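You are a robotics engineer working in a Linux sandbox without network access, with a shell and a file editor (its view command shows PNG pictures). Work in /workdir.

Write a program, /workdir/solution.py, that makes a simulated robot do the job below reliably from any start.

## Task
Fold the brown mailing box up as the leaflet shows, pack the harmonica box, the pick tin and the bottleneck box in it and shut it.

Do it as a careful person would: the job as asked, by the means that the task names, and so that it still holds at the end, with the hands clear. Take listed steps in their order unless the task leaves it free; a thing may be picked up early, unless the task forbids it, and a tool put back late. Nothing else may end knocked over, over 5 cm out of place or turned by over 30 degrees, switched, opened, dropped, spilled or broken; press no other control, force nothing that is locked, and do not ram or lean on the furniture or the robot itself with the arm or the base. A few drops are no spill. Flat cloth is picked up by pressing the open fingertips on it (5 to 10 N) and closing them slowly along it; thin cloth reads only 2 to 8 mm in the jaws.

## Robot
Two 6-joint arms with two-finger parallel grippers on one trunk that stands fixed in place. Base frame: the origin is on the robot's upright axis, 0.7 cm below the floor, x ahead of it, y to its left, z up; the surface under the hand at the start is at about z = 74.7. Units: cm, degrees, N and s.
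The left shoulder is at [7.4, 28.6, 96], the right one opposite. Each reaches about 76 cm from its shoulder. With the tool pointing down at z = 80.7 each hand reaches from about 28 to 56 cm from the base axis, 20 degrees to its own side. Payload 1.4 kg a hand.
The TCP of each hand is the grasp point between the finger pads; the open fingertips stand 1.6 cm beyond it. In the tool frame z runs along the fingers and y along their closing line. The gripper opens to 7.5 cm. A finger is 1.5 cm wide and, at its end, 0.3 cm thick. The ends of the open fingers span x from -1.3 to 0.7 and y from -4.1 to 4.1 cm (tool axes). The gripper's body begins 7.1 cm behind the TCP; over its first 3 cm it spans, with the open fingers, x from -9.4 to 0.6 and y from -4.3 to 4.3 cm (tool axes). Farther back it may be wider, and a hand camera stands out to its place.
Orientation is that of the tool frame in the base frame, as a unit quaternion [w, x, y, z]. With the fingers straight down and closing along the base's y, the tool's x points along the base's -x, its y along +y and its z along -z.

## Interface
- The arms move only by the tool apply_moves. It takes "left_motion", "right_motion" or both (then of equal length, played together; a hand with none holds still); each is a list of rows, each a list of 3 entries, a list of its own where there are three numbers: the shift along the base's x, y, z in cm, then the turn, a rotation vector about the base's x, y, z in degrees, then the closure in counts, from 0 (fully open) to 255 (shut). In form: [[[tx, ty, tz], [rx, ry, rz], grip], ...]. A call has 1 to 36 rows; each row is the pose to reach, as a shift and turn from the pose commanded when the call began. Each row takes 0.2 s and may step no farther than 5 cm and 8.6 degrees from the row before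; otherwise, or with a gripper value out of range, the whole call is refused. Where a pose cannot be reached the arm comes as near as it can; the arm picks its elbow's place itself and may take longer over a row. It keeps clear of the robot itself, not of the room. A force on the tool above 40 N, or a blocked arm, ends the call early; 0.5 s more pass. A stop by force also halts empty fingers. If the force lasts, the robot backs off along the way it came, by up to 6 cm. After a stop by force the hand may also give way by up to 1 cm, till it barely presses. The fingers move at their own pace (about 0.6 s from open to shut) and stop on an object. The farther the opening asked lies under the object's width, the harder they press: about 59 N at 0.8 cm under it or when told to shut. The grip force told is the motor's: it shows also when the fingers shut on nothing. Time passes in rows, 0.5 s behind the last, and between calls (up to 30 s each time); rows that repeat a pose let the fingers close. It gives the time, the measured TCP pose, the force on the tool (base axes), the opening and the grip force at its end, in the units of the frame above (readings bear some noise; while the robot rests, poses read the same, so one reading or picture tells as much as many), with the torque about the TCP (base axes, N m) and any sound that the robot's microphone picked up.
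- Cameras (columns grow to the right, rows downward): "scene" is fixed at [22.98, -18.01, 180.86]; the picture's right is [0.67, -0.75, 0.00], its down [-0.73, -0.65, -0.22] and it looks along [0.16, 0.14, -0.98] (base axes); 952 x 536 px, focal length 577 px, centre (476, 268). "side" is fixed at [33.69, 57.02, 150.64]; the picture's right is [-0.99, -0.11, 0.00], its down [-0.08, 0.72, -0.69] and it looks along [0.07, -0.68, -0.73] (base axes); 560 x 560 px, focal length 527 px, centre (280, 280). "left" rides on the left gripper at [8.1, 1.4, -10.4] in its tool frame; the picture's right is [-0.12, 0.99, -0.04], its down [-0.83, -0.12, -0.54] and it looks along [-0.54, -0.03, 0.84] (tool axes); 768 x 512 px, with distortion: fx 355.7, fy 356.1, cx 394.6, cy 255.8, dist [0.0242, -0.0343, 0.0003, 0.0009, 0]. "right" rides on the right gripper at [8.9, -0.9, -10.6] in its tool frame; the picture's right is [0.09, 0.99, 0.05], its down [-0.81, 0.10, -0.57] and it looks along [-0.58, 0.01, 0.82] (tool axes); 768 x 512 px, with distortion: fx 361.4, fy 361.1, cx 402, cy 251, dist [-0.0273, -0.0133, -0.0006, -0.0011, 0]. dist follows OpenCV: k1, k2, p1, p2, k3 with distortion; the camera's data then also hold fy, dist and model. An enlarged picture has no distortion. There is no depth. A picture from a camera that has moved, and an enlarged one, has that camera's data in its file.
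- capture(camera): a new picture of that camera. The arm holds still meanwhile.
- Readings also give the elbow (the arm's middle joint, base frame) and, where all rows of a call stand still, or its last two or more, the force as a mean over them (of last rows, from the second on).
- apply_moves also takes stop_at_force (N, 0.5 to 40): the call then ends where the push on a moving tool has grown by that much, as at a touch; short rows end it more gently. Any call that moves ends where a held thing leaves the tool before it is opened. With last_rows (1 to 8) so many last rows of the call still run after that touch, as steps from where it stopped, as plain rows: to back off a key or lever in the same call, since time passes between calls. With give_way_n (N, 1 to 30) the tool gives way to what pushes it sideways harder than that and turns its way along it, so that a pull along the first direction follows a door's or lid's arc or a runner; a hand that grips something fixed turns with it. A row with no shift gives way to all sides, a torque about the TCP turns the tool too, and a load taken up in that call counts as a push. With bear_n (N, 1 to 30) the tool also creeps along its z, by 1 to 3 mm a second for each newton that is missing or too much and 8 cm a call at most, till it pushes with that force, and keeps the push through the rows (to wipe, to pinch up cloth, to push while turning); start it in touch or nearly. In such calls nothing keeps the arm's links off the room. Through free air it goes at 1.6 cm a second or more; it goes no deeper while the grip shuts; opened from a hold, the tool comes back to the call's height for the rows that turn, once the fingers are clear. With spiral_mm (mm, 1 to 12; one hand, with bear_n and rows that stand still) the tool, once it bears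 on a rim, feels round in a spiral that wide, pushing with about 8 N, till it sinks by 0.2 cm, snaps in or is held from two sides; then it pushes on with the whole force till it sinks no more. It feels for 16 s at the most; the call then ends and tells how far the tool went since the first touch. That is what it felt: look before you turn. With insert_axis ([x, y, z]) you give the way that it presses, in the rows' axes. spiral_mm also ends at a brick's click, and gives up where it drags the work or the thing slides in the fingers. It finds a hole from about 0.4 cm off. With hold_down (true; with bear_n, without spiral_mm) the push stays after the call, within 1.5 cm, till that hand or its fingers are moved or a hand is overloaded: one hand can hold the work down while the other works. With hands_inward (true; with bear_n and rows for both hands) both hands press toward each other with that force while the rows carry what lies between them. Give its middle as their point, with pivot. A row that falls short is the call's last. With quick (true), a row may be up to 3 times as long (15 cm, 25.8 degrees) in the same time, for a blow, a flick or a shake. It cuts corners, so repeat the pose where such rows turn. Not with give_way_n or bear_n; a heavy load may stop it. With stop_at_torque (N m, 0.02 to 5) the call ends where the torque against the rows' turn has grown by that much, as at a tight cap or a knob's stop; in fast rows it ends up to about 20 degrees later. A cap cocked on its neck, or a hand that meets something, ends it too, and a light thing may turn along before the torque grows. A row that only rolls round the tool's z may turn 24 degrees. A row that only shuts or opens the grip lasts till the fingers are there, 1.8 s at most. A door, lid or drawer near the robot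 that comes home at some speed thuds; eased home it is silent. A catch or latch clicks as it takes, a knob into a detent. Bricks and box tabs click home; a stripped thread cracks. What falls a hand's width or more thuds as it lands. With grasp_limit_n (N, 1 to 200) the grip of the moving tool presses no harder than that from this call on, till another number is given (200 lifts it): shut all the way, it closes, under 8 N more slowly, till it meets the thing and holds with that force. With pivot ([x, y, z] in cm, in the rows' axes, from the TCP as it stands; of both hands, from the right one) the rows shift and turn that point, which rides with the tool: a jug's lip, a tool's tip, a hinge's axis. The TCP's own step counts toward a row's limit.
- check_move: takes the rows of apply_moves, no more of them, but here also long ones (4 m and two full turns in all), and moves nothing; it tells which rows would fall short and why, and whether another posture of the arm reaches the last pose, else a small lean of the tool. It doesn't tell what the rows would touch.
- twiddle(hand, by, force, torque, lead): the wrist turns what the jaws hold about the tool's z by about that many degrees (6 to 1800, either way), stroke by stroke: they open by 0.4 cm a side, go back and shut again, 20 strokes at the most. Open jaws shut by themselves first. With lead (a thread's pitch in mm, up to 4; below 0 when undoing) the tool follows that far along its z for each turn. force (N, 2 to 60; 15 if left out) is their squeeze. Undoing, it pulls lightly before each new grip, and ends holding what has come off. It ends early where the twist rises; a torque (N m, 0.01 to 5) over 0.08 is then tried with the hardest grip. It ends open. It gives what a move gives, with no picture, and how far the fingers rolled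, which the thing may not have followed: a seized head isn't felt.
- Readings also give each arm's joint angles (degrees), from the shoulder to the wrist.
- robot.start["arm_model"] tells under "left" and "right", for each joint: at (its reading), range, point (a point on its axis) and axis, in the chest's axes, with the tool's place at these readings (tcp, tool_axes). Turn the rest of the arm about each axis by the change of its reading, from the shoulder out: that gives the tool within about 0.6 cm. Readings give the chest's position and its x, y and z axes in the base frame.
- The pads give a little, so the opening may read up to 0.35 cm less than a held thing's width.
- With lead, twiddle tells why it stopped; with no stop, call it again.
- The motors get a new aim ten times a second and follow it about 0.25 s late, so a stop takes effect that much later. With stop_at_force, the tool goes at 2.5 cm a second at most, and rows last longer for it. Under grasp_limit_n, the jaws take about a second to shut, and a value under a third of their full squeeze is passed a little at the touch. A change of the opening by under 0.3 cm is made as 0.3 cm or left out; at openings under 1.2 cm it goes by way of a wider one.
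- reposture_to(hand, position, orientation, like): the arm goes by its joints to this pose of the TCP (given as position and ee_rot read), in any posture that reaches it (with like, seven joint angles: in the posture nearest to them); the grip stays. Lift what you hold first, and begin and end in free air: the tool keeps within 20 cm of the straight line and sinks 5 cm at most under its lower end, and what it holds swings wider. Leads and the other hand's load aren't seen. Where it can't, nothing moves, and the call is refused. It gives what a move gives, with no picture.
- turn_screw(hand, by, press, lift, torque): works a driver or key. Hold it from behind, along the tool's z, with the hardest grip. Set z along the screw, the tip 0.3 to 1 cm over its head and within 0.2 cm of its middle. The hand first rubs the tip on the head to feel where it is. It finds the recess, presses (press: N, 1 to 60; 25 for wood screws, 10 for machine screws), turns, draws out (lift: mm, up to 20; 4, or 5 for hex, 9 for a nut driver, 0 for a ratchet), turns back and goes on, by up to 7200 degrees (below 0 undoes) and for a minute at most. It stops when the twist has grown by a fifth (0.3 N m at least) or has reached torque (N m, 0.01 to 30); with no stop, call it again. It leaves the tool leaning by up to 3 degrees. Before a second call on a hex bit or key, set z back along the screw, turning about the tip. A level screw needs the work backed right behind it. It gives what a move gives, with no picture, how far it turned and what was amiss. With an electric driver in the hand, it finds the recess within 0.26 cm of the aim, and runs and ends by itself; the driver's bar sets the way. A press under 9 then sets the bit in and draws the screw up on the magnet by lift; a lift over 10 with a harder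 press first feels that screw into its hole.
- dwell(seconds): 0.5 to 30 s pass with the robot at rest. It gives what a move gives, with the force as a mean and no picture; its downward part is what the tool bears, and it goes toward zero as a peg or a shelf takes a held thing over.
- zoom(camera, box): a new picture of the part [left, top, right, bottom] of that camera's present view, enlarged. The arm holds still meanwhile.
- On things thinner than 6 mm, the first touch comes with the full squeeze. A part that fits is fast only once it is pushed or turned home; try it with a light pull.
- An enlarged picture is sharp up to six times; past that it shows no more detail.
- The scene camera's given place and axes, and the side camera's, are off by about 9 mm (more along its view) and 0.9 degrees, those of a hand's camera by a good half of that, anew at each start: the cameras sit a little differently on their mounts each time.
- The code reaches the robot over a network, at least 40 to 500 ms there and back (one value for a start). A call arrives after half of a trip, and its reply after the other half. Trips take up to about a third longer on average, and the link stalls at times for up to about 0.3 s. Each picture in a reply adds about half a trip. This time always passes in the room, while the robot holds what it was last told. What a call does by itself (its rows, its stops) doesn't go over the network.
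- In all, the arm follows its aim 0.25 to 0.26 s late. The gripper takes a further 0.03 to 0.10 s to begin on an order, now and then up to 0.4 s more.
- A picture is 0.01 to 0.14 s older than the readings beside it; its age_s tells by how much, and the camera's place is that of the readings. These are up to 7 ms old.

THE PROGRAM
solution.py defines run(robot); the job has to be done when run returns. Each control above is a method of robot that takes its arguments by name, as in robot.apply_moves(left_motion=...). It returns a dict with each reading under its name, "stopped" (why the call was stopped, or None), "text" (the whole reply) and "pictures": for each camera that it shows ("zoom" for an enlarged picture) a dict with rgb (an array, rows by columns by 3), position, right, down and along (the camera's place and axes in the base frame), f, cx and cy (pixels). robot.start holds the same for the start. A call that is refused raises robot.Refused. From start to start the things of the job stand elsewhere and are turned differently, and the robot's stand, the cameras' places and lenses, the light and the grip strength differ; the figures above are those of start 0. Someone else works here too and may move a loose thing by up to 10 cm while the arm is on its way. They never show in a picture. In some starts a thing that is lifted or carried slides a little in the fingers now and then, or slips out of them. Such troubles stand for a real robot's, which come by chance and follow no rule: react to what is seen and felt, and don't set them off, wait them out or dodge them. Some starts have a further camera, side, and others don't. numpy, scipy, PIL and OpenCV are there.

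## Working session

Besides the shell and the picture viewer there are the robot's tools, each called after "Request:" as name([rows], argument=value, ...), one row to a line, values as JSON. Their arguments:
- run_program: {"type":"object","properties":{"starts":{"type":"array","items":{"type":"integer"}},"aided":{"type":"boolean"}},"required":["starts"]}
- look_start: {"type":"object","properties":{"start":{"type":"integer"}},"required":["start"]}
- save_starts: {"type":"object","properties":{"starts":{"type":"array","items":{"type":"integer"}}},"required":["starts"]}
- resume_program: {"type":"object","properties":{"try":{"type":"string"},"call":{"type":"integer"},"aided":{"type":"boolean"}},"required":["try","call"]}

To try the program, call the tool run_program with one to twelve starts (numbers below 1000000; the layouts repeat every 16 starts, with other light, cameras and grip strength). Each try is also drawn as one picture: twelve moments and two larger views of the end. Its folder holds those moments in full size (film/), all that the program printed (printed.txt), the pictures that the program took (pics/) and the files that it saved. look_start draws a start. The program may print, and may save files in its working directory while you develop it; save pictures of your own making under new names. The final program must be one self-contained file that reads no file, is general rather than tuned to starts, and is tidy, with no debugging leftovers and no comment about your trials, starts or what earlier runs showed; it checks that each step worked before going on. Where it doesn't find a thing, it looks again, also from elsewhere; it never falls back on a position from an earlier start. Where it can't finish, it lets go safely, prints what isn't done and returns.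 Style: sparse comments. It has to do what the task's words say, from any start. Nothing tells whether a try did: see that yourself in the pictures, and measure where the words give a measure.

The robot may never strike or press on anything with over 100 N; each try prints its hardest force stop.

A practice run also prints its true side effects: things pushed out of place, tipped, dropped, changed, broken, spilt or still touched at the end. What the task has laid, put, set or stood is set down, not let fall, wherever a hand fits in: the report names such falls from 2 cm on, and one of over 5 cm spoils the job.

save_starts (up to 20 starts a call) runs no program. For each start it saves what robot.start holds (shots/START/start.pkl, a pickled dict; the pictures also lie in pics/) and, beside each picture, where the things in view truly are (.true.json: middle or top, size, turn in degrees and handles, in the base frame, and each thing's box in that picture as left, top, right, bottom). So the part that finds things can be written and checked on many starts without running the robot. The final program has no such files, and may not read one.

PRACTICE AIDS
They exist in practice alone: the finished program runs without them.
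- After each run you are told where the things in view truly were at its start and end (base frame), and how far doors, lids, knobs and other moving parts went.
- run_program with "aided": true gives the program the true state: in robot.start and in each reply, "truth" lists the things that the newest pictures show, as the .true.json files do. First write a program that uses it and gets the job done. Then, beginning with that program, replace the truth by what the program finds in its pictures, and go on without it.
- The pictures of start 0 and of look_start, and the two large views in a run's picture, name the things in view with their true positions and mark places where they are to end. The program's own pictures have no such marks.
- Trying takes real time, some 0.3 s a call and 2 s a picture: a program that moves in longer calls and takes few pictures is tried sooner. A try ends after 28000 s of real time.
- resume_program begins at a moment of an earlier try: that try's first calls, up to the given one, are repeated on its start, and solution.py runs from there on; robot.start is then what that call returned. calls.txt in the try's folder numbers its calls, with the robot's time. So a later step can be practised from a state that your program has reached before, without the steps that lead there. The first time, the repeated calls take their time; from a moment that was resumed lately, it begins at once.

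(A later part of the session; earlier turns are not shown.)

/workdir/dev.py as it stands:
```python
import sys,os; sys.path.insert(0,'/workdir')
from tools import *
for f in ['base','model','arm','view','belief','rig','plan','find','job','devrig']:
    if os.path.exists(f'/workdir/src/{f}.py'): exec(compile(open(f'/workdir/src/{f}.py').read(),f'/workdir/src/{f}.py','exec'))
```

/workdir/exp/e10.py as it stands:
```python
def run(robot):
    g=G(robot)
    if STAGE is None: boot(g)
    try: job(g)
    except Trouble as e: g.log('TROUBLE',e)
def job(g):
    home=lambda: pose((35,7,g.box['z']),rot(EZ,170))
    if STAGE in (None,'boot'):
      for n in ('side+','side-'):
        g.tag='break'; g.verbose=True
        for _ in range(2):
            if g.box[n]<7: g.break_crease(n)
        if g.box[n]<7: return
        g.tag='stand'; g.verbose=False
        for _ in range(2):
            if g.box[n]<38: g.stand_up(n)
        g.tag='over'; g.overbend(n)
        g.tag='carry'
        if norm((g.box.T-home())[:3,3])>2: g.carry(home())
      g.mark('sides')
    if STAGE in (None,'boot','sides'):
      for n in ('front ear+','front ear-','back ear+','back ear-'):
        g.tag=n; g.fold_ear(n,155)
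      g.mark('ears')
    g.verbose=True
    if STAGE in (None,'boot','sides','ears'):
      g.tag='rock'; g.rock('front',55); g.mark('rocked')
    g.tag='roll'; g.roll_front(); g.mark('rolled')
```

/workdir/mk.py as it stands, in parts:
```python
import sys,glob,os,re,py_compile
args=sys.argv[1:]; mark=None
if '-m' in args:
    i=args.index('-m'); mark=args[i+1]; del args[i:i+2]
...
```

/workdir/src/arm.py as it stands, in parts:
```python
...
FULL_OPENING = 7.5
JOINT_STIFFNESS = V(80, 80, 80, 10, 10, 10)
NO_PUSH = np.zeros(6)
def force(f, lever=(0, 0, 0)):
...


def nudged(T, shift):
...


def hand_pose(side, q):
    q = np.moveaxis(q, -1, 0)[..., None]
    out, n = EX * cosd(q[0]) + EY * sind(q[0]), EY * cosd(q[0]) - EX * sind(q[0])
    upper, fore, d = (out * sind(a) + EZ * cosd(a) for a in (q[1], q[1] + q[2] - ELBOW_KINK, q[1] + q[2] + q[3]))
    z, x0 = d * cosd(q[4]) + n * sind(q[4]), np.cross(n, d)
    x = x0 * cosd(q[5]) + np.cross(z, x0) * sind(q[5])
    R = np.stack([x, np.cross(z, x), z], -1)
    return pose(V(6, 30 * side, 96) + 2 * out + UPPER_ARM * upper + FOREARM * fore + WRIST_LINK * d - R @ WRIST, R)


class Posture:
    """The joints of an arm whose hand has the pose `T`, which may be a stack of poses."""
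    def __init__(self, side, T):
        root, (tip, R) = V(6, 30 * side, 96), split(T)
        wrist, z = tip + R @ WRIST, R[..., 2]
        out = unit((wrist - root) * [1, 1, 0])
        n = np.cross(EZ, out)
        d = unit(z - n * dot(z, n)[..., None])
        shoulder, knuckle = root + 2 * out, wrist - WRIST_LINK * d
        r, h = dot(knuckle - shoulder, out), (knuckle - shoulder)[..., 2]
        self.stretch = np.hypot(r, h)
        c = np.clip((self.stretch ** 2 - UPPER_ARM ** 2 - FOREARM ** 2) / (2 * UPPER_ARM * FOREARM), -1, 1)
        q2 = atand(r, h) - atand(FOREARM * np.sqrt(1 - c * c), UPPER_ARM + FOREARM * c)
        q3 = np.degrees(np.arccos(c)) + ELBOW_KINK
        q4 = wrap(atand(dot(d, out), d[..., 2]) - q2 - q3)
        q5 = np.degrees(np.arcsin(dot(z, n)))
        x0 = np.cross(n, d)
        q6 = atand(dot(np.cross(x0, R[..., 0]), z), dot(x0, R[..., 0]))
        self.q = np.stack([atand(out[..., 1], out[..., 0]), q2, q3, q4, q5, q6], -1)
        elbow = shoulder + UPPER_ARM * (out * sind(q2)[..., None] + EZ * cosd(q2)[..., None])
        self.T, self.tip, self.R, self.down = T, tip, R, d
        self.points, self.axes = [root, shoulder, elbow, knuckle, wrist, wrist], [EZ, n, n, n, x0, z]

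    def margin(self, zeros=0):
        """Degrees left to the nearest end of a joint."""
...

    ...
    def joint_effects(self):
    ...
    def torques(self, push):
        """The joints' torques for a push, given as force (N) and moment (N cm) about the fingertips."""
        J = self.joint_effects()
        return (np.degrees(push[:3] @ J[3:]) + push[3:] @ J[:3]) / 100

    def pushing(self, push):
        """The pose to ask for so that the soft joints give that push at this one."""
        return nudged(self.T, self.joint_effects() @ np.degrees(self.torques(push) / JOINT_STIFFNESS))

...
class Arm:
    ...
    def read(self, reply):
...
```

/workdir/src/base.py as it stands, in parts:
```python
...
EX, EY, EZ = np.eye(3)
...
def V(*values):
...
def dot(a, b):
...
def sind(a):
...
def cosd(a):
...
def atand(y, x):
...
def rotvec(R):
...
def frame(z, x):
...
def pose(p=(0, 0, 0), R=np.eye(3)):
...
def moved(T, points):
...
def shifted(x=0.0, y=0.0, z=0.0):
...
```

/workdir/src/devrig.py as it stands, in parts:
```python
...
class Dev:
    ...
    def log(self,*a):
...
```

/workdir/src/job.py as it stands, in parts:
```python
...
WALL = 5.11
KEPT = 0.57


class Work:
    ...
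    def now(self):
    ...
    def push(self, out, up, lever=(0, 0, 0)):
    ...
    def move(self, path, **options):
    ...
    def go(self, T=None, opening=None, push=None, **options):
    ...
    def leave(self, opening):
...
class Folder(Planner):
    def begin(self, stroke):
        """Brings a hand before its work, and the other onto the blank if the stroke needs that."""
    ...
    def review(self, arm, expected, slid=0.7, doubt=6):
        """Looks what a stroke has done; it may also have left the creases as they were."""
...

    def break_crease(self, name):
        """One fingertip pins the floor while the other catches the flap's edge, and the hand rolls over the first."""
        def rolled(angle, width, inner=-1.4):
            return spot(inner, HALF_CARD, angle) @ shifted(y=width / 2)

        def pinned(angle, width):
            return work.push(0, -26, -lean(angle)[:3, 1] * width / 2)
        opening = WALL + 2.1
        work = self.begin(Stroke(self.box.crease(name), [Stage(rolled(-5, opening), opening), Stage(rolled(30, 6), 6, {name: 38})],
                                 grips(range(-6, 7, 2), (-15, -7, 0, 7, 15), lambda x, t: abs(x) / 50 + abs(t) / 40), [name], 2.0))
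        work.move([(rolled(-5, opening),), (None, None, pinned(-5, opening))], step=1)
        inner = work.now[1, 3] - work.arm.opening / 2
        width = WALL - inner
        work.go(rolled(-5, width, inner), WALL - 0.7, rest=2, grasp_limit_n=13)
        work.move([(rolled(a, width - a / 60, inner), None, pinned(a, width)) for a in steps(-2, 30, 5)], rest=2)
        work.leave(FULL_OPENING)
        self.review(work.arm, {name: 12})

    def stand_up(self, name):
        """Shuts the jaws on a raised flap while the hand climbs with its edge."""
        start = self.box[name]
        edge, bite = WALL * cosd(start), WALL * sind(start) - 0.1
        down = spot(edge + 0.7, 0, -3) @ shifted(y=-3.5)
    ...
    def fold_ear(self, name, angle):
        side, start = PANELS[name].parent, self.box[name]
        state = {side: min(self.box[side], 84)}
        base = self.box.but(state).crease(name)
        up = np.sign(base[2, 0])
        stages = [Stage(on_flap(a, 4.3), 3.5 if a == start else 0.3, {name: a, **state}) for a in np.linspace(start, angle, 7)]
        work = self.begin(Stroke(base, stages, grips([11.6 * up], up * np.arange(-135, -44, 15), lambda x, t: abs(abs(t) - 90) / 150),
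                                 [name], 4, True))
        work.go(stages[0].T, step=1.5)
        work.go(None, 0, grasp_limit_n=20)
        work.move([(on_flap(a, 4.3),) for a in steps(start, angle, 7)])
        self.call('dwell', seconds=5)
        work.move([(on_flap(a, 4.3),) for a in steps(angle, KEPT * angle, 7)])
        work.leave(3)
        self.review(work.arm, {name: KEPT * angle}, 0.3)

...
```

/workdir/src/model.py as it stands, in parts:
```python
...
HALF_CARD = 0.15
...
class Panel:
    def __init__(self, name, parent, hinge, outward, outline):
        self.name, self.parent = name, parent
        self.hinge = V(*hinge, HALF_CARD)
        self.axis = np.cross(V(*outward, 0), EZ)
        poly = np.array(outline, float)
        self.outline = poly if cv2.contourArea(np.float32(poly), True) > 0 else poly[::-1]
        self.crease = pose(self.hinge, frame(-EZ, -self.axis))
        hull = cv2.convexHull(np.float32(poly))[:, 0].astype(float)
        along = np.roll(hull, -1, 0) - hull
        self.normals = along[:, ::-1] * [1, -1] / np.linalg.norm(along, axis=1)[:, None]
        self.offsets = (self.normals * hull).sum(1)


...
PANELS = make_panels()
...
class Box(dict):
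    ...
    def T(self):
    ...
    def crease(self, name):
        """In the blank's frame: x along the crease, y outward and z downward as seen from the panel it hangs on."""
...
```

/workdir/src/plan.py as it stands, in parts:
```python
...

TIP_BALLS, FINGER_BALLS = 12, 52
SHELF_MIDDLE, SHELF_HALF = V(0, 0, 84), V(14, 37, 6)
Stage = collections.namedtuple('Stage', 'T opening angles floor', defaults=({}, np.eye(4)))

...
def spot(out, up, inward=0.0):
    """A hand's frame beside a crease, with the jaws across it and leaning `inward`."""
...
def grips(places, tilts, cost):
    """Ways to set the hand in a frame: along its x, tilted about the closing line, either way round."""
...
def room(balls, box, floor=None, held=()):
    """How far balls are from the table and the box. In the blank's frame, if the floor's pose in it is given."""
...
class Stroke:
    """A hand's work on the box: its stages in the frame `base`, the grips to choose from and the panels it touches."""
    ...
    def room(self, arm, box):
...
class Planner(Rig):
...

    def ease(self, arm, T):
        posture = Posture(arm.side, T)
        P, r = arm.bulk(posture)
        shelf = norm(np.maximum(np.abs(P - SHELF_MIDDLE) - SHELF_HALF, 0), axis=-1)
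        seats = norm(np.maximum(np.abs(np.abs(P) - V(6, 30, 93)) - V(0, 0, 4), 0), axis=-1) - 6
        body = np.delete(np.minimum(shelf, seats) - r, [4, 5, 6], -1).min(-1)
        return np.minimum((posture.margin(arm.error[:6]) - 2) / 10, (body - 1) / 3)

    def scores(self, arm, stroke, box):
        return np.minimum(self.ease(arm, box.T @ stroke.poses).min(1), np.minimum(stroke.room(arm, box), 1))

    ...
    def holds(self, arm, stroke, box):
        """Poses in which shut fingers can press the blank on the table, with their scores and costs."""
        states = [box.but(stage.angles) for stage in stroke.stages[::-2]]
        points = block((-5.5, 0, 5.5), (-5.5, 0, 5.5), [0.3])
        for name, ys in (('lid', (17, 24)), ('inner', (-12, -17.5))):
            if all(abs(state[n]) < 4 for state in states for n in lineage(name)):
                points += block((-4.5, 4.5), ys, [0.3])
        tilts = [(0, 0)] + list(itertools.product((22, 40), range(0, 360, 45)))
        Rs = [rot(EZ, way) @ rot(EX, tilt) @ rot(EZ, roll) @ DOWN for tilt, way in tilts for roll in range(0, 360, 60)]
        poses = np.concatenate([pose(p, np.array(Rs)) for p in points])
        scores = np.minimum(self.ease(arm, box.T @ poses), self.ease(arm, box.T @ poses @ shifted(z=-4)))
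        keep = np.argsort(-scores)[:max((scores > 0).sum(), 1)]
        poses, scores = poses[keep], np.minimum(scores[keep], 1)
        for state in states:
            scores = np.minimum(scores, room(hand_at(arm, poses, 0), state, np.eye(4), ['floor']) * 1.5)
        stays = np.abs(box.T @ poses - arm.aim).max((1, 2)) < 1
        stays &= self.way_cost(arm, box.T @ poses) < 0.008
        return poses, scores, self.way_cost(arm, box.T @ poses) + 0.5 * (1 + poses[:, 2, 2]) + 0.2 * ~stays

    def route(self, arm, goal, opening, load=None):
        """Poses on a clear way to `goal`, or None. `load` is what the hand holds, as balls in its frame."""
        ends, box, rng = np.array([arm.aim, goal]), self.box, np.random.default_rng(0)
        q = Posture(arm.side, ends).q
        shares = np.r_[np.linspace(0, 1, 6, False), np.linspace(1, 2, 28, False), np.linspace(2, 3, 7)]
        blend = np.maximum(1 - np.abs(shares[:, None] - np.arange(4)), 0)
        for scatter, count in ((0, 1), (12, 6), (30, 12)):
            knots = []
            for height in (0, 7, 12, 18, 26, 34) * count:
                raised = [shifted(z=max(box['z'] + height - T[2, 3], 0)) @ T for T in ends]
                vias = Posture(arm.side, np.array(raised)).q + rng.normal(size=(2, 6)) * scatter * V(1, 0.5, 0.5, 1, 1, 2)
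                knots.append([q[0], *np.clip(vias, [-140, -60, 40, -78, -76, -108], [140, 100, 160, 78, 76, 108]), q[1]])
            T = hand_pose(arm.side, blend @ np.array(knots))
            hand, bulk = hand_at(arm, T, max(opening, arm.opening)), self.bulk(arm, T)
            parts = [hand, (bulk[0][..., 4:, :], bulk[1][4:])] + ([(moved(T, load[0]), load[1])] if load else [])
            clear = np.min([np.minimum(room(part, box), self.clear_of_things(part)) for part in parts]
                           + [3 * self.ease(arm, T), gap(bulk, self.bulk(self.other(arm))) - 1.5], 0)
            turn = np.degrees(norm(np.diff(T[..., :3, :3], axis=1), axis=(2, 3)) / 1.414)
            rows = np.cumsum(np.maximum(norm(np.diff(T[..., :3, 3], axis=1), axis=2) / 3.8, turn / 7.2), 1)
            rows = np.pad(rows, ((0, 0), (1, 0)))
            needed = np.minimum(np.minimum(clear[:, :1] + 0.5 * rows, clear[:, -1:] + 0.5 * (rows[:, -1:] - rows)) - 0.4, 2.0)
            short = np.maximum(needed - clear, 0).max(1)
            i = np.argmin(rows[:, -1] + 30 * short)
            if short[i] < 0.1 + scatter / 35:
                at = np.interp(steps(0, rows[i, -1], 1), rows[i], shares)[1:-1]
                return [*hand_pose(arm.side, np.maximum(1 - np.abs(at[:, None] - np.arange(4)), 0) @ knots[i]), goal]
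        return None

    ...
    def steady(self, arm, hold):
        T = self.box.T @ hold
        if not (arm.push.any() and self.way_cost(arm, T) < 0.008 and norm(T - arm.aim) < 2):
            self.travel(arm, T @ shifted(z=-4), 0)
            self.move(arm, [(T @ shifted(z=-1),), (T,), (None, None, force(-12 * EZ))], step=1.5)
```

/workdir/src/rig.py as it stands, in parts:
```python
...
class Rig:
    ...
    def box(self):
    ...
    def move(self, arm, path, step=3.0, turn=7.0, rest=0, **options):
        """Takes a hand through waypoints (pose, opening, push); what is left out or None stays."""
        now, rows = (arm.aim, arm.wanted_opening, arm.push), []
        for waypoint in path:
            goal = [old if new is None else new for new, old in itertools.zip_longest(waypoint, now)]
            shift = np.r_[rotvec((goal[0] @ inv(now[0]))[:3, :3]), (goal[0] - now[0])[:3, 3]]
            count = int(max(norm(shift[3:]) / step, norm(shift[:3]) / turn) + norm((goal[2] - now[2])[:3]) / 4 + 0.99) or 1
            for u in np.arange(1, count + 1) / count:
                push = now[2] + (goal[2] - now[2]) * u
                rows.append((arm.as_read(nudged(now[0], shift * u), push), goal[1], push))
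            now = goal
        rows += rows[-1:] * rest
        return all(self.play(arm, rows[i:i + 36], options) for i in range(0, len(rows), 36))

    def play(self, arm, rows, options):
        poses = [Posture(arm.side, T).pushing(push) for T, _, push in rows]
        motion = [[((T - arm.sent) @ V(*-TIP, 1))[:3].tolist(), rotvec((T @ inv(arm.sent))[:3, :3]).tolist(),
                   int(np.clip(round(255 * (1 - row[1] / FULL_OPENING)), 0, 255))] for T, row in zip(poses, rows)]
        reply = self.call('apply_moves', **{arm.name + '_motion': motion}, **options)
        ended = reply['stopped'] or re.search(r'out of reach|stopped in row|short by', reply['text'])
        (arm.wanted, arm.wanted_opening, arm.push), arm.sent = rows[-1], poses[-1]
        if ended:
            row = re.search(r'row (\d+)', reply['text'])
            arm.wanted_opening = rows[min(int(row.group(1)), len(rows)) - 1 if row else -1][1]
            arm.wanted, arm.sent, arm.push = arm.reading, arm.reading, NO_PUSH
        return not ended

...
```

```bash
cd /workdir && python3 - <<'E'
import re
def sub(f,a,b):
    s=open(f).read(); assert s.count(a)==1,(f,a,s.count(a)); open(f,'w').write(s.replace(a,b))
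sub('src/arm.py','''        J = self.joint_effects()
        return (np.degrees(push[:3] @ J[3:]) + push[3:] @ J[:3]) / 100
''','''        return np.stack([dot(a, np.cross(self.tip - p, push[:3]) + push[3:]) for a, p in zip(self.axes, self.points)], -1) / 100
''')
sub('src/arm.py','''        return nudged(self.T, self.joint_effects() @ np.degrees(self.torques(push) / JOINT_STIFFNESS))''',
'''        return hand_pose(self.side, self.q + np.degrees(self.torques(push) / JOINT_STIFFNESS)) @ inv(hand_pose(self.side, self.q)) @ self.T''')
sub('src/arm.py','self.T, self.tip, self.R, self.down = T, tip, R, d','self.side, self.T, self.tip, self.R, self.down = side, T, tip, R, d')
open('src/arm.py','a').write('''
    def ease(self, T):
        """How well poses keep from the joints' ends, the robot's shelf and its shoulders: 1 is ample, 0 is not at all."""
        posture = Posture(self.side, T)
        hand = moved(T, np.array([(-1.9, 0, -2.7), (-3.8, 0, -7.2), self.camera]))
        P = np.concatenate([hand, np.stack(posture.points[3:5], -2)], -2)
        shelf = norm(np.maximum(np.abs(P - V(0, 0, 81.7)) - V(14, 41, 0.8), 0), axis=-1)
        seats = norm(np.maximum(np.abs(np.abs(P) - V(6, 30, 91.4)) - V(0, 0, 6.4), 0), axis=-1) - 3.5
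        body = (np.minimum(shelf, seats) - V(8.4, 10.5, 5.8, 9, 7)).min(-1)
        return np.minimum((posture.margin(self.error[:6]) - 2) / 10, body / 3)
''')
s=open('src/plan.py').read()
i=s.index('    def ease('); j=s.index('    def scores(')
s=s[:i]+s[j:]
s=s.replace("SHELF_MIDDLE, SHELF_HALF = V(0, 0, 84), V(14, 37, 6)\n","")
s=s.replace("'T opening angles floor', defaults=({}, np.eye(4)))","'T opening angles floor press', defaults=({}, np.eye(4), 0))")
s=s.replace('''        return np.minimum(self.ease(arm, box.T @ stroke.poses).min(1), np.minimum(stroke.room(arm, box), 1))''',
'''        poses = box.T @ stroke.poses
        pressed = [arm.ease(Posture(arm.side, poses[:, i]).pushing(force(-stage.press * EZ)))
                   for i, stage in enumerate(stroke.stages, 1) if stage.press]
        return np.min([arm.ease(poses).min(1), np.minimum(stroke.room(arm, box), 1)] + pressed, 0)''')
s=s.replace("np.minimum(self.ease(arm, box.T @ poses), self.ease(arm, box.T @ poses @ shifted(z=-4)))","np.minimum(arm.ease(Posture(arm.side, box.T @ poses).pushing(HOLD)), arm.ease(box.T @ poses @ shifted(z=-4)))")
s=s.replace("force(-12 * EZ)","HOLD").replace("TIP_BALLS, FINGER_BALLS = 12, 52\n","TIP_BALLS, FINGER_BALLS = 12, 52\nHOLD = force(-12 * EZ)\n")
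s=s.replace("self.ease(arm, T)","arm.ease(T)")
open('src/plan.py','w').write(s)
s=open('src/rig.py').read()
i=s.index("        ended = reply['stopped']"); j=s.index('    def go(')
s=s[:i]+'''        short = re.search(r'row (\\d+):.*?short by ([\\d.]+) cm and ([\\d.]+)', reply['text'])
        before, last = arm.sent, int(short.group(1)) - 1 if short else -1
        (arm.wanted, arm.wanted_opening, arm.push), arm.sent = rows[last], poses[last]
        if reply['stopped']:
            arm.wanted, arm.sent, arm.push = arm.reading, arm.reading, NO_PUSH
        elif short:
            back = between(poses[last], ([before] + poses)[last])
            back *= min(1, (float(short.group(2)) + float(short.group(3)) / 5) / (norm(back[3:]) + norm(back[:3]) / 5 + 0.01))
            arm.wanted, arm.sent = nudged(arm.wanted, back), nudged(arm.sent, back)
        return not (short or reply['stopped'])

'''+s[j:]
s=s.replace("shift = np.r_[rotvec((goal[0] @ inv(now[0]))[:3, :3]), (goal[0] - now[0])[:3, 3]]","shift = between(now[0], goal[0])")
open('src/rig.py','w').write(s)
sub('src/arm.py','''def hand_pose(''','''def between(T, goal):
    return np.r_[rotvec((goal @ inv(T))[:3, :3]), (goal - T)[:3, 3]]


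def hand_pose(''')
sub('src/job.py',"[Stage(rolled(-5, opening), opening), Stage(rolled(30, 6), 6, {name: 38})]","[Stage(rolled(-5, opening), opening, press=26),\n                                                         Stage(rolled(30, 6), 6, {name: 38}, press=26)]")
E
grep -rh "out of reach\|short by" runs/*/log.txt | sed -E 's/[0-9]+(\.[0-9]+)?/N/g' | sort | uniq -c | sort -rn | head; grep -rh '!!' runs/*/log.txt | grep -v "out of reach" | sed -E 's/[0-9]+(\.[0-9]+)?/N/g' | sort | uniq -c | sort -rn | head
python3 mk.py exp/common.py exp/e10.py
```

```text
     26    !! [N] None ["left hand out of reach, approached as far as the arm can: row N (row N: the arm would meet the robot's body; short by N cm and N degrees)"]
     20    !! [N] None ['right hand out of reach, approached as far as the arm can: row N (row N: the arm would meet the other arm; short by N cm and N degrees)']
      2    !! [N] None ['left hand out of reach, approached as far as the arm can: row N (row N: the arm would meet the other arm; short by N cm and N degrees)']
      1 {'stopped': None, 'text': 'left hand would fall short: row N (row N: the arm would meet the other arm; short by N cm and N degrees; another posture of the arm reaches the last pose)', 'left hand would fall short': 'row N (row N: the arm would meet the other arm; short by N cm and N degrees; another posture of the arm reaches the last pose)', 'pictures': {}}
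      1 left hand would fall short: row N, N, N, N, N, N, N, N, N, N, N, N (row N: the arm would meet the robot's body; short by N cm and N degrees; no clear posture reaches the last pose from here; it does with the tool turned by [-N, N, N] degrees about the base axes)
      1 left hand would fall short: row N, N, N, N, N, N, N, N, N, N, N (row N: the arm would meet the robot's body; short by N cm and N degrees; no clear posture reaches the last pose from here; it does with the tool turned by [-N, N, N] degrees about the base axes)
      1 left hand would fall short: row N, N, N, N, N, N (row N: the arm would meet the robot's body; short by N cm and N degrees; no clear posture reaches the last pose from here; it does with the tool turned by [-N, N, -N] degrees about the base axes)
      1    !! [N] None ['left hand out of reach, approached as far as the arm can: row N (row N: joint N at its end (N is at the shoulder); short by N cm and N degrees)']
```

Request:
run_program(starts=[13], aided=true)

```text
start 13: the program ran to its end; ended at 62 s after 48 calls; force stops 0; side effects: the hand isn't clear of wj box; picture: runs/032_start13/film.png
truly, at the start (base frame, cm): brown mailing box middle [41.3, 11.0, 74.8], turned 160.0 degrees; harmonica box middle [72.6, -12.1, 76.9], turned 165.0 degrees; brown mailing box inside top [41.2, 10.8, 75.0], turned 160.0 degrees; pick tin middle [74.0, -19.9, 76.6], turned -129.0 degrees; bottleneck box middle [74.0, -28.2, 77.1], turned -24.0 degrees; brown mailing box right side middle [30.8, 14.9, 74.8], turned to -0.0 degrees (shut 90.0, open 0.0); brown mailing box right back ear middle [26.7, 4.0, 74.8], turned to 0.0 degrees (shut 90.0, open 0.0); brown mailing box back wall middle [37.2,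 0.0, 74.8], turned to -0.0 degrees (shut 90.0, open 0.0); brown mailing box right front ear middle [34.9, 25.9, 74.8], turned to -0.0 degrees (shut 90.0, open 0.0); brown mailing box right lid wing middle [23.6, -7.3, 74.8], turned to 0.0 degrees (shut 90.0, open 0.0); brown mailing box front wall middle [45.4, 22.0, 74.8], turned to -0.0 degrees (shut 90.0, open 0.0); brown mailing box lid middle [33.3, -10.5, 74.8], turned to -0.0 degrees (shut 90.0, open 0.0); teal band t-shirt middle [44.1, -51.4, 77.9], its own corners (two of the hem, then the upper outer ends) [[36.2, -52.2, 74.8], [43.4, -51.0, 74.8], [49.5, -61.0, 74.8], [38.2, -44.0, 74.8]], the middle of its top edge [52.6, -53.2, 75.2], 20% lying open; brown mailing box left side middle [51.8, 7.1, 74.8], turned to -0.0 degrees (shut 90.0, open 0.0); brown mailing box left back ear middle [47.7, -3.9, 74.8], turned to 0.0 degrees (shut 90.0, open 0.0); brown mailing box wall top middle [46.4, 24.7, 74.8], turned to -0.0 degrees (shut 90.0, open 0.0)
truly, at the end (base frame, cm): brown mailing box middle [41.9, 11.5, 74.8], turned 158.0 degrees; harmonica box middle [72.6, -12.1, 76.9], turned 165.0 degrees; brown mailing box inside top [41.9, 11.3, 75.0], turned 158.0 degrees; pick tin middle [74.0, -19.9, 76.6], turned -129.0 degrees; bottleneck box middle [74.0, -28.2, 77.1], turned -24.0 degrees; brown mailing box right side middle [31.5, 15.7, 74.8], turned to 0.0 degrees (shut 90.0, open 0.0); brown mailing box right back ear middle [27.2, 4.9, 74.9], turned to 0.2 degrees (shut 90.0, open 0.0); brown mailing box right front ear middle [36.0, 26.6, 74.8], turned to 0.0 degrees (shut 90.0, open 0.0); brown mailing box back wall middle [37.5, 0.6, 74.8], turned to -0.0 degrees (shut 90.0, open 0.0);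 brown mailing box front wall middle [46.3, 22.4, 74.8], turned to 0.0 degrees (shut 90.0, open 0.0); brown mailing box wall top middle [47.4, 25.0, 74.8], turned to 0.0 degrees (shut 90.0, open 0.0); brown mailing box left side middle [52.3, 7.3, 74.8], turned to -0.0 degrees (shut 90.0, open 0.0); brown mailing box inner wall middle [48.5, 27.7, 74.8], turned to 0.0 degrees (shut 90.0, open 0.0); brown mailing box left back ear middle [47.9, -3.5, 74.8], turned to 0.0 degrees (shut 90.0, open 0.0); brown mailing box right lid wing middle [23.7, -6.2, 74.8], turned to 0.0 degrees (shut 90.0, open 0.0); brown mailing box left front ear middle [56.7, 18.2, 74.8], turned to 0.0 degrees (shut 90.0, open 0.0)
truly, parts that move: brown mailing box right side turns from 90 (shut) to 0 (open) degrees: -0 at the start, -0 to -0 on the way, 0 at the end; brown mailing box right back ear turns from 90 (shut) to 0 (open) degrees: 0 at the start, 0 to 0.2 on the way, 0.2 at the end; brown mailing box back wall turns from 90 (shut) to 0 (open) degrees: -0 at the start, -0 to -0 on the way, -0 at the end; brown mailing box right front ear turns from 90 (shut) to 0 (open) degrees: -0 at the start, -0 to -0 on the way, 0 at the end; brown mailing box right lid wing turns from 90 (shut) to 0 (open) degrees: 0 at the start, 0 to 0 on the way, 0 at the end; brown mailing box front wall turns from 90 (shut) to 0 (open) degrees: -0 at the start, -0 to -0 on the way, 0 at the end; brown mailing box lid turns from 90 (shut) to 0 (open) degrees: -0 at the start, -0 to -0 on the way, -0 at the end; brown mailing box left side turns from 90 (shut) to 0 (open) degrees: -0 at the start, -0 to -0 on the way, -0 at the end
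```

```bash
cd /workdir && ./lg
```

```text
runs/032_start13
MARK boot 25
  choose 1.00 left x-2 t0  0.0s
[29] break :   | L[11.2 -2.3 0.0] F[-2 9 22] w7.1
[30] break :   | L[11.9 -2.5 -0.1] F[-1 11 22] w5.3
[31] break :   | L[11.3 -3.0 1.3] F[5 3 23] w4.4
[32] break :   | L[11.7 -2.5 2.3] F[-0 -0 -0] w7.5
[33] break :   | L[9.3 -2.0 3.2] F[2 0 -1] w7.5
[36] break R sup: box 41.8 11.2 159 (-0.0 -0.0 +0.0 +0)  | L[9.8 -1.6 3.3] F[2 0 -1] w7.5
  choose 1.00 left x0 t0  0.0s
[41] break :   | L[11.1 -0.3 0.1] F[-5 11 23] w7.1
[42] break :   | L[12.0 -0.4 -0.0] F[-0 11 24] w5.3
[43] break :   | L[11.2 -0.8 1.4] F[5 3 23] w4.3
[44] break :   | L[11.8 -0.4 2.4] F[-1 -0 0] w7.5
[45] break :   | L[9.2 -0.1 3.3] F[5 -0 1] w7.5
[48] break R sup: box 41.9 11.5 158 (+0.0 +0.0 +0.0 +0)  | L[9.2 0.4 3.3] F[5 -0 1] w7.5
```

```bash
cd /workdir && for i in 2 3 4 5 6 7; do echo "== e$i"; cat exp/e$i.py; done | cut -c1-220; ls old old/*
```

```text
== e2
def run(robot):
    g=Rig(robot); L,R=g.L,g.R
    c,B=g.boxpose()
    P=lambda x,y,z: c+B@V(x,y,z)
    O=lambda z,x: B@frame(z,x)
    def st(tag,cam='scene'):
        g.look(P(0,0,2),34,cam,tag=tag); g.state(tag)
    RR=O(V(0.2,0.55,-1),V(-1,0,0))
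    RL=O(V(0.0,-0.5,-1),V(-1,0,0))
    g.move({R:[(P(-2,-6,6),RR,255)],L:[(P(0,15,16),RL,255),(P(15.5,6,3),RL,255)]},step=4.5)
    g.go(R,P(-2,-6,-1),step=1,stop_at_force=10); g.state('hold')
    g.go(R,R.ctip-0.4*EZ); g.state('hold')
    g.shot('left','L');g.shot('right','R')
    g.go(L,P(15.5,6,-1),step=1,stop_at_force=6); st('touch')
    z0=(L.ctip-c)[2]+0.1
    g.shot('left','L')
    for x in (14.5,14,13.6):
        g.go(L,P(x,6,z0),step=0.5); g.shot('left','L'); g.state('push')
    for a in (10,20,35,60,90):
        g.go(L,P(8.65+0.5+4.4*cosd(a),6,z0+3.5*sind(a)),step=0.5); g.shot('left','L'); g.state('a%d'%a)
    g.go(L,P(14,6,z0+3.5),step=1); g.shot('left','L');g.state('back')
    for x in (8,7,6):
        g.go(L,P(x,6,z0+3.5),step=1); g.shot('left','L');g.state('x%d'%x)
        g.go(L,P(13,6,z0+3.5),step=1); g.shot('left','L');g.state('back')
    g.call('dwell',seconds=20); st('later')
== e3
def run(robot):
    g=Rig(robot); L,R=g.L,g.R
    c,B=g.boxpose()
    D=frame(-EZ,-EX)
    rng=np.random.default_rng(0)
    park={L:(V(28,52,97),D,0),R:(V(28,-45,97),D,0)}
    g.move({a:[(V(30,30*a.side,97),D,0),park[a]] for a in park},step=4.5,hold=2)
    g.shot('scene','full')
    g.look(c+B@V(0,7,0),56,tag='all')
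    for gr in (0,128,255):
        g.move({a:[(None,None,gr)] for a in park},hold=3)
        for a in park: g.shot(a.name,'fing'); g.shot(a.name,'fingz',[204,150,564,390])
    for a in (L,R):
        g.go(a,V(32,25*a.side,95),D,255,step=4.5)
        k=0
        while k<18:
            p=V(rng.uniform(28,50),rng.uniform(-12,22),c[2]+rng.uniform(4,16))
            z=V(rng.uniform(-0.5,0.7),rng.uniform(-0.8,0.8),-1)
            if np.hypot(z[0],z[1])>0.85: continue
            Rm=frame(z,rot(EZ,rng.uniform(-130,130))@-EX)
            rv=rotvec(Rm@a.cR.T)
            if min(margin(a.side,a.ctip+(p-a.ctip)*u,from_rotvec(rv*u)@a.cR) for u in np.linspace(0.1,1,10))<6: continue
            g.go(a,p,Rm,255,step=4,hold=1); g.shot(a.name,'cal'); k+=1
            print(a.name,p,a.tip-p,rotvec(a.R@Rm.T),a.F)
        g.move({a:[(V(32,25*a.side,95),D,255),park[a]]},step=4.5)
== e4
def run(robot):
    g=G(robot); L,R=g.arms
    boot(g)
    b=g.box; P=b.at; O=lambda z,x: b.R@frame(z,x)
    RL=O(V(0.2,-0.3,-1),V(-1,0,0))
    g.move({L:[(P(0,4,12),RL),(P(0,4,1.5),)]})
    g.look('left')
    for z in (0.8,0.5,0.2,-0.1,-0.5,-1,-2,-3,-1,0,0.5,1):
        g.go(L,P(0,4,z),rest=2); g.state('z %.1f'%z)
        if z in(-0.5,-3): g.belief2=0; v=g.view('left'); m,B,_=g.belief.prior(v); f=Fit(v,m,B); g.log('   extra shift',v.shift-m[-6:])
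    RR=O(V(0.2,0.4,-1),V(-1,0,0))
    g.move({L:[(P(0,20,4),RL),(P(0,20,-1),)],R:[(P(0,-6,4),RR),(P(0,-6,-1),)]},step=2,rest=2); g.snap('pressed')
    T=Box(b,x=36,y=6,yaw=0)
    g.move({L:[(T.at(0,20,-1),T.R@b.R.T@RL)],R:[(T.at(0,-6,-1),T.R@b.R.T@RR)]},step=1,rest=2); g.snap('dragged')
    g.move({a:[(a.tip+EZ*0.3,),(a.tip+EZ*8,)] for a in g.arms}); g.snap('up')
    g.adopt(['x','y'],0.1); g.adopt(['yaw'],1); g.look('left'); g.look('right')
    g.mark('placed')
== e5
def run(robot):
    g=G(robot); A,H=g.arms
    if STAGE is None: boot(g)
    b=g.box; P=lambda *a:g.box.at(*a); O=lambda z,x: g.box.R@frame(z,x); F=lambda *a: g.box.R@V(*a)
    OR=lambda t: O(V(sind(t),0,-cosd(t)),V(0,1,0))
    out=lambda t: F(cosd(t),0,sind(t))
    w=6.0; y=0
    assert g.go(A,P(12,0,8),OR(-6),w)
    for press,grip,top in ((24,18,35),(24,18,35),(24,14,35)):
        g.tag='%d %d'%(press,grip)
        if truebox(g.truth)['side+']>3: break
        g.go(A,P(14.3,y,2)-out(-6)*w/2,OR(-6),w); g.belief.loosen(['x','y','yaw'],0.5)
        g.look(A.name)
        g.go(A,P(14.3,y,0)-out(-6)*w/2,OR(-6),push=force(F(0,0,-4),out(0)*3),rest=1); g.state('down')
        g.go(A,P(13.5,y,0)-out(-6)*w/2,push=force(F(-3,0,-4),out(0)*3),rest=1); g.state('in')
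        o=A.tip+out(-6)*w/2; o[2]=g.box['z']
        g.go(A,o-out(-3)*w/2,OR(-3),push=force(F(0,0,-press)),rest=1); g.state('press')
        g.go(A,opening=4.5,rest=4,grasp_limit_n=grip); g.state('squeeze')
        w2=A.opening; i=A.tip-out(-3)*w2/2; i[2]=g.box['z']+0.3
        for t in range(2,top+3,7):
            g.go(A,i+out(t)*A.opening/2,OR(t),push=force(F(0,0,-press),-out(t)*w2/2),rest=1); g.state('t %d'%t)
            if t>8 and A.opening<4.7: break
        g.go(A,opening=7.5,rest=2); g.state('open')
        g.move({A:[(None,None,None,NO_PUSH),(A.tip+F(0,0,4),)]}); g.state('rel')
    g.mark('lifted')
    if truebox(g.truth)['side+']<8: return
    g.go(A,P(17,0,5),OR(-50),0); g.adopt(['side+'],2); g.belief.loosen(['x','y','yaw'],1); g.look(A.name)
    hp=force(F(0,0,-14))
    RH=holder_R(H,P(-3,0,0.3),hp,[(P(3,0,3),OR(-50))])
    assert g.move({H:[(P(-3,0,10),RH,0),(P(-3,0,1.5),),(P(-3,0,0.3),),(None,None,None,hp)]},rest=1)
    g.move({A:[(P(16,0,0.4),),(P(13.2,0,0.4),)]},step=1,rest=1); g.state('under')
    arc=lambda a,r=4.2,o=0.5: P(8.65+r*cosd(a)+o*sind(a),0,0.15+r*sind(a)-o*cosd(a))
    for a in (25,45,25,45,65,45,25,45,65,90,65,45,65,90,110,90,65,45,65,90,110,130,110,90,65,45):
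        g.go(A,arc(a),step=1,rest=2); g.state('a %d'%a)
    g.call('dwell',seconds=20); g.state('rel20')
    g.mark('one')
== e6
def run(robot):
    g=S(robot); A,H=g.arms
    b=g.box; P=lambda *a:g.box.at(*a); O=lambda z,x: g.box.R@frame(z,x); F=lambda *a: g.box.R@V(*a)
    y=-5
    RA=O(V(-0.8,0,-1),V(0,1,0)); off=RA[:,1]*np.sign(RA[2,1])*3.7
    g.go(A,P(15,y,2)+off,RA,7.4); g.adopt(['side+'],2); g.belief.loosen(['x','y','yaw'],1); g.look(A.name)
    hp=force(F(0,0,-14))
    RH=holder_R(H,P(-5,-1,0.3),hp,[(P(4,y,3)+off,A.aim[1])])
    assert g.move({H:[(P(-5,-1,10),RH,0),(P(-5,-1,1.5),),(P(-5,-1,0.3),),(None,None,None,hp)]},rest=1)
    g.move({A:[(P(15,y,0.2)+off,None,None,force(F(0,0,-2))),(P(13.1,y,0.2)+off,None,None,force(F(-3,0,-2)))]},step=1,rest=1); g.state('under')
    def arc(a):
        if a<52: return P(8.65+5.1*cosd(a),y,5.1*sind(a))+RA[:,2]*1.0+off
        return P(8.65+4*cosd(a),y,4*sind(a))+off
    for a in (25,40,55,40,25,15,30,50,70,90,70,50,30,50,70,90,-20,70,50,30,50,70,95,120,95,70,50,30,50,70,95,120,150,120,95,70,45):
        if a<0: g.call('dwell',seconds=-a)
        else: g.go(A,arc(a),push=force(F(-sind(a),0,cosd(a))*1.5),step=1,rest=2)
        g.state('a %d'%a)
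    g.call('dwell',seconds=20); g.state('rel20')
    g.mark('one')
== e7
def spun(side,tip,R,a):
    root=V(6,30*side,96); Q=rot(EZ,a*side); return root+Q@(tip-root),Q@R
def cloud(side,tip,R):
    p=Posture(side,tip,R); S=[np.r_[q,r] for a,b,r in p.links() for q in np.linspace(a,b,5)]
    S+=[np.r_[tip+R@V(*c[:3]),c[3]] for c in ((0,0,-1,1),(-2,0,-5,3),(-4,0,-10,5),(8.5,0,-12,2))]
    return np.array(S)
def gap(A,B): return (np.linalg.norm(A[:,None,:3]-B[None,:,:3],axis=2)-A[:,None,3]-B[None,:,3]).min()
def run(robot):
    g=G(robot); L,R=g.arms
    rng=np.random.default_rng(5)
    def row(a,tip,Rm): return [(tip-Rm@TIP-a.sent[0]+a.sent[1]@TIP).tolist(),rotvec(Rm@a.sent[1].T).tolist(),0 if op else 255]
    def pose(a,c,spread):
        while True:
            z=V(rng.normal()*0.5+0.1,-a.side*rng.uniform(-0.2,1.6),-1); x=rng.normal(size=3)*[1,1,0.3]
            T=(c+rng.normal(size=3)*spread,frame(z,x))
            if Posture(a.side,*T).margin()>8: return T
    D=[]; t0=time.time()
    for op in (0,7.5):
      g.move({a:[(V(25,48*a.side,92),DOWN,op)] for a in g.arms},rest=3)
      for it in range(36 if op==0 else 20):
        c=V(rng.uniform(27,46),rng.uniform(-8,14),rng.uniform(81,85))
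        T=pose(L,c,0.5)
        g.go(L,V(36,10,88),rot(EZ,-33)@DOWN,step=4,turn=7)
        if not g.go(L,*T,rest=1): continue
        A=cloud(1,L.read_tip,L.read_R); k=0
        for _ in range(200):
            T=pose(R,c,V(8,3,2))
            angs=np.arange(55,-20,-1.)
            gs=np.array([gap(A,cloud(-1,*spun(-1,*T,k))) for k in angs])
            if gs[0]<11 or gs.min()>-2: continue
            i=np.argmax(gs<10); angs=np.r_[angs[i]+30,angs[i]+20,angs[i]+10,angs[i]+4,angs[i]-0.7*np.arange(32)]
            try: r=robot.check_move(right_motion=[row(R,*spun(-1,*T,k)) for k in angs])
            except robot.Refused as e: g.log('refused',e); continue
            D.append(dict(L=(L.read_tip,L.read_R),Ls=L.sent,T=T,angs=angs,op=op,text=r['text'],cam=[a.camera for a in g.arms])); k+=1
            if k>=20: break
        pickle.dump(D,open('cm.pkl','wb'))
old:
src1

old/src1:
arm.py
base.py
belief.py
devlib.py
devrig.py
model.py
rig.py
view.py
```

```bash
cd /workdir && cut -c1-230 runs/005_start4/printed.txt | head -14; echo; cut -c1-230 runs/006_start4/printed.txt | head -14; grep -h '"brown mailing box' -A0 shots/0/*scene*.true.json shots/0/pics/*scene*.true.json 2>/dev/null| head -2 | cut -c1-1500
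```

```text
(array([-48.28,  25.09,  80.66,  73.78,   0.35, -48.05]), np.float64(43.084068106470745)) [48.3, 25.1, 0.0, 80.8, 73.7, 90.4, 48.1]
(array([ 8.73,  4.01, 90.95, 84.63,  0.4 ,  8.85]), np.float64(40.36070793326582)) [8.7, 4.1, 0.0, 91.0, 84.6, 89.6, 8.8]
[ 53.4    5.88 100.21] [[-0.    0.45  0.89]
 [-0.    0.89 -0.45]
 [-1.   -0.   -0.  ]] (array([-27.12,  17.71, 126.88, -54.49,   0.54,  -0.27]), np.float64(28.46898407983765)) [27.1, 17.8, 0.0, 126.8, -54.4, 90.6, 0.3]
[ 53.42   5.82 100.29] [[-0.    0.45  0.89]
 [-0.    0.89 -0.45]
 [-1.   -0.   -0.  ]] (array([-27.21,  17.69, 126.72, -54.35,   0.65,  -0.1 ]), np.float64(28.528198166026908)) [27.2, 17.8, 0.0, 126.6, -54.3, 90.7, 0.1]
[ 53.52   5.49 100.24] [[ 0.45 -0.    0.89]
 [ 0.89  0.01 -0.45]
 [-0.    1.    0.01]] (array([-34.3 ,  26.37, 128.07, -64.75,   7.48,  89.76]), np.float64(28.01958194844932)) [34.3, 26.4, 0.0, 128.0, -64.7, 97.5, -89.8]
[ 53.53   5.5  100.  ] [[ 0.45 -0.    0.89]
 [ 0.89  0.   -0.45]
 [ 0.    1.    0.  ]] (array([-34.28,  26.71, 128.13, -64.96,   7.46,  90.04]), np.float64(27.995499953172505)) [34.3, 26.8, 0.0, 128.0, -64.9, 97.5, -90.0]

   [1] ['left hand out of reach, approached as far as the arm can: row 12 (row 12: joint 4 at its end (1 is at the shoulder); short by 4.1 cm and 0.0 degrees)']
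[2] t=7 hold [43.4, 5.8, 73.6] -5.0 0  | L [53.7 14.5 81.3] [-0.  0. -0.] R [41.  -0.2 74.7] [ 1.  0. -0.]
[3] t=8 hold [43.4, 5.8, 73.6] -5.0 0  | L [53.7 14.5 81.3] [-1. -0.  0.] R [41.  -0.2 74.6] [-2. -1.  1.]
[7] t=10 touch [43.4, 5.8, 73.6] -5.0 0  | L [53.8 14.4 80.8] [ 5. -1. -3.] R [41.  -0.2 74.7] [ 1. -0.  0.]
[10] t=13 push [43.4, 5.8, 73.6] -5.0 0  | L [52.6 14.9 80.7] [ 6. -1.  0.] R [41.  -0.2 74.7] [-0. -0.  1.]
[12] t=14 push [43.4, 5.8, 73.6] -5.0 0  | L [52.1 14.9 80.7] [ 5. -1. -0.] R [41.  -0.2 74.7] [0. 1. 0.]
[14] t=16 push [43.4, 5.8, 73.6] -5.0 0  | L [51.6 14.8 80.7] [ 6. -1.  1.] R [41.  -0.2 74.7] [ 0. -1.  0.]
[16] t=17 a10 [43.4, 5.8, 73.6] -5.0 0  | L [51.5 14.8 81.2] [-5.  1. -1.] R [41.  -0.2 74.7] [ 0. -0.  1.]
[18] t=19 a20 [43.4, 5.8, 73.6] -5.0 0  | L [51.6 14.8 81.9] [12. -0. -1.] R [41.  -0.2 74.7] [-1.  1. -0.]
[20] t=21 a35 [43.4, 5.8, 73.6] -5.0 0  | L [50.9 14.8 82.7] [ 6. -0. -0.] R [41.  -0.2 74.7] [-0.  0.  0.]
[22] t=23 a60 [43.4, 5.8, 73.6] -5.0 0  | L [49.4 15.  83.8] [ 4.  0. -0.] R [41.  -0.2 74.7] [ 0. -1.  0.]
[24] t=25 a90 [43.4, 5.8, 73.6] -5.0 0  | L [47.3 15.2 84.3] [10. -1. -1.] R [41.  -0.2 74.7] [ 1. -0.  1.]
[26] t=27 back [43.4, 5.8, 73.6] -5.0 0  | L [52.1 14.7 84.5] [-12.   2.  -1.] R [41.  -0.2 74.7] [-0.  0. -0.]
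[28] t=30 x8 [43.4, 5.8, 73.6] -5.0 0  | L [46.2 15.2 84.2] [7. 0. 0.] R [41.  -0.2 74.7] [ 0. -1. -0.]
{"time_s": 0.0, "things": [{"name": "brown mailing box", "centre": [34.9, 9.4, 74.8], "size": [17.3, 18.3, 0.3], "yaw": 156.0, "tilt": 0, "foot_top_z": [74.7, 75.0], "box": [370, 201, 474, 323]}, {"name": "harmonica box", "centre": [46.2, -37.3, 76.8], "size": [11.1, 3.5, 2.5], "yaw": 163.0, "tilt": 0, "foot_top_z": [75.6, 78.1], "box": [615, 357, 682, 408]}, {"name": "brown mailing box inside", "top": [34.8, 9.3, 75.0], "size": [14.6, 14.6], "yaw": 156.0}, {"name": "pick tin", "centre": [47.4, -28.8, 76.6], "size": [5.4, 5.4, 2.1], "yaw": -151.0, "tilt": 0, "foot_top_z": [75.6, 77.7], "box": [599, 330, 631, 360]}, {"name": "bottleneck box", "centre": [53.7, -25.1, 77.2], "size": [7.7, 3.2, 3.2], "yaw": 112.0, "tilt": 0, "foot_top_z": [75.6, 78.8], "box": [596, 288, 646, 322]}, {"name": "brown mailing box back wall", "centre": [30.0, -1.2, 74.8], "moves": "turns", "axis": [-0.91, 0.41, 0.0], "pivot": [31.1, 1.1, 74.8], "now": -0.0, "shut_open": [90.0, 0.0], "box": [388, 286, 485, 349]}, {"name": "brown mailing box right back ear", "centre": [19.8, 3.4, 74.8], "handles": [[19.3, 1.3, 74.8]], "moves": "turns", "axis": [-0.91, 0.41, 0.0], "pivot": [21.0, 6.1, 74.8], "now": 0.0, "shut_open": [90.0, 0.0], "box": [362, 322, 397, 359]}, {"name": "teal band t-shirt", "centre": [22.8, -57.7, 77.9], "corners": [[26.1, -70.0, 75.5], [32.1, -63.3, 74.8], [17.0, -47.0, 75.0], [13.4, -51.4, 75.0]], "top_z": 85.8, "own_corners": [[14.9, -57.2, 74.8], [22.2, -57.3, 74.8], [26.5, -68.1, 74.8]
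```

```bash
cd /workdir && cat > ed.py <<'E'
import re
def sub(f,a,b):
    f='/workdir/'+f; s=open(f).read(); assert s.count(a)==1,(f,a,s.count(a)); open(f,'w').write(s.replace(a,b))
def method(f,text,after=None):
    """replace (or add) the def that text begins with"""
    f='/workdir/'+f; s=open(f).read(); text=text.strip('\n')+'\n'
    ind,name=re.match(r'( *)((?:def|class) \w+)\b',text).groups()
    def span(name):
        m=re.search(r'^%s%s\b'%(ind,name),s,re.M)
        if not m: return None
        e=re.compile(r'\n+(?= {0,%d}\S)|\n*\Z'%len(ind)).search(s,m.end())
        return m.start(),e.start()+1
    sp=span(name)
    if sp: s=s[:sp[0]]+text+s[sp[1]:]
    else:
        k=span('(?:def|class) '+after)[1] if after else len(s)
        s=s[:k]+('\n' if ind else '\n\n')+text+s[k:]
    open(f,'w').write(s)
def drop(f,name,ind='    '):
    f='/workdir/'+f; s=open(f).read()
    m=re.search(r'\n+%s(def|class) %s\b'%(ind,name),s); e=re.compile(r'\n+(?= {0,%d}\S)|\n*\Z'%len(ind)).search(s,m.end())
    open(f,'w').write(s[:m.start()]+s[e.start():])
E
python3 - <<'E'
from ed import *
method('src/job.py','''
    def break_crease(self, name):
        """One fingertip pins the blank while the other catches the flap's edge, and the hand rolls over the first."""
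        reach = PANELS[name].reach

        def spread(inner, angle):
            out, up = inner + reach * cosd(angle), reach * sind(angle) - 2 * HALF_CARD
            return Stage(spot(-inner, 2 * HALF_CARD, atand(up, out)) @ shifted(y=np.hypot(out, up) / 2), np.hypot(out, up),
                         {name: angle}, press=PRESS)
        inner = 7.4 - reach
        beside = Stage(spot(reach + 0.8, 0, -9) @ shifted(y=-3.7), 7.4)
        lift = [spread(inner - 0.3 * i, a) for i, a in enumerate((0, 0, 7, 17, 28, 38))]
        work = self.begin(Stroke(self.box.crease(name), [beside, lift[0], lift[-1]],
                                 grips(range(-6, 7, 2), (-15, -7, 0, 7, 15), lambda x, t: abs(x) / 50 + abs(t) / 40), [name], 2.0))
        work.move([(beside.T, None, work.push(0, -4)), (shifted(y=-1.5) @ beside.T, None, work.push(-2, -4))], step=1)
        slid = shifted(y=(work.now @ V(0, 3.7, 0, 1))[1] - reach)
        work.go(slid @ lift[0].T, None, work.push(-3, -PRESS))
        work.move([(slid @ s.T, s.opening, work.push(-IN, -PRESS, -s.T[:3, 1] * s.opening / 2 * (i > 0))) for i, s in enumerate(lift[1:])],
                  rest=2, grasp_limit_n=200)
        work.leave(FULL_OPENING)
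        self.review(work.arm, {name: 12})
''')
sub('src/model.py','''        self.crease = pose(self.hinge, frame(-EZ, -self.axis))
''','''        out, along = (poly - hinge) @ outward, (poly - hinge) @ self.axis[:2]
        self.reach = out.max()
        self.crease = pose(self.hinge + self.axis * along[out > self.reach - 0.01].mean(), frame(-EZ, -self.axis))
''')
sub('src/job.py',"grips([11.6 * up], up","grips([0.8 * up], up")
sub('src/job.py',"KEPT = 0.57\n","KEPT = 0.57\nPRESS, IN = 20, 6\n")
E
cat > exp/e12.py <<'E'
def job(g):
    for n in ('side+','side-','wing+','wing-','flap'):
        g.tag=n; g.verbose=True
        try: g.break_crease(n)
        except Trouble as e: g.log(n,e)
E
cat > tmp/t.py <<'E'
from dev import *
for n,p in PANELS.items(): print(n,p.reach,p.crease[:3,3],p.crease[:3,0],p.crease[:3,1])
E
./py tmp/t.py; python3 mk.py exp/common.py exp/e12.py
```

```text
floor 8.65 [0.   0.   0.15] [0. 1. 0.] [1. 0. 0.]
front 5.119999999999999 [ 0.   -9.15  0.15] [1. 0. 0.] [ 0. -1.  0.]
top 0.6500000000000004 [  0.   -14.27   0.15] [1. 0. 0.] [ 0. -1.  0.]
inner 5.1800000000000015 [ -0.   -14.92   0.15] [1. 0. 0.] [ 0. -1.  0.]
back 5.119999999999999 [0.   9.15 0.15] [-1.  0.  0.] [ 0.  1. -0.]
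lid 17.29 [ 0.   14.27  0.15] [-1.  0.  0.] [ 0.  1. -0.]
flap 4.27 [ 0.   31.56  0.15] [-1.  0.  0.] [ 0.  1. -0.]
side+ 5.109999999999999 [8.65 0.   0.15] [0. 1. 0.] [1. 0. 0.]
front ear+ 5.92 [10.79 -8.85  0.15] [1. 0. 0.] [ 0. -1.  0.]
back ear+ 5.800000000000001 [10.79  8.85  0.15] [-1.  0.  0.] [ 0.  1. -0.]
wing+ 4.25 [ 8.25 24.38  0.15] [0. 1. 0.] [1. 0. 0.]
side- 5.109999999999999 [-8.65  0.    0.15] [ 0. -1.  0.] [-1.  0.  0.]
front ear- 5.92 [-10.79  -8.85   0.15] [1. 0. 0.] [ 0. -1.  0.]
back ear- 5.800000000000001 [-10.79   8.85   0.15] [-1.  0.  0.] [ 0.  1. -0.]
wing- 4.25 [-8.25 24.38  0.15] [ 0. -1.  0.] [-1.  0.  0.]
```

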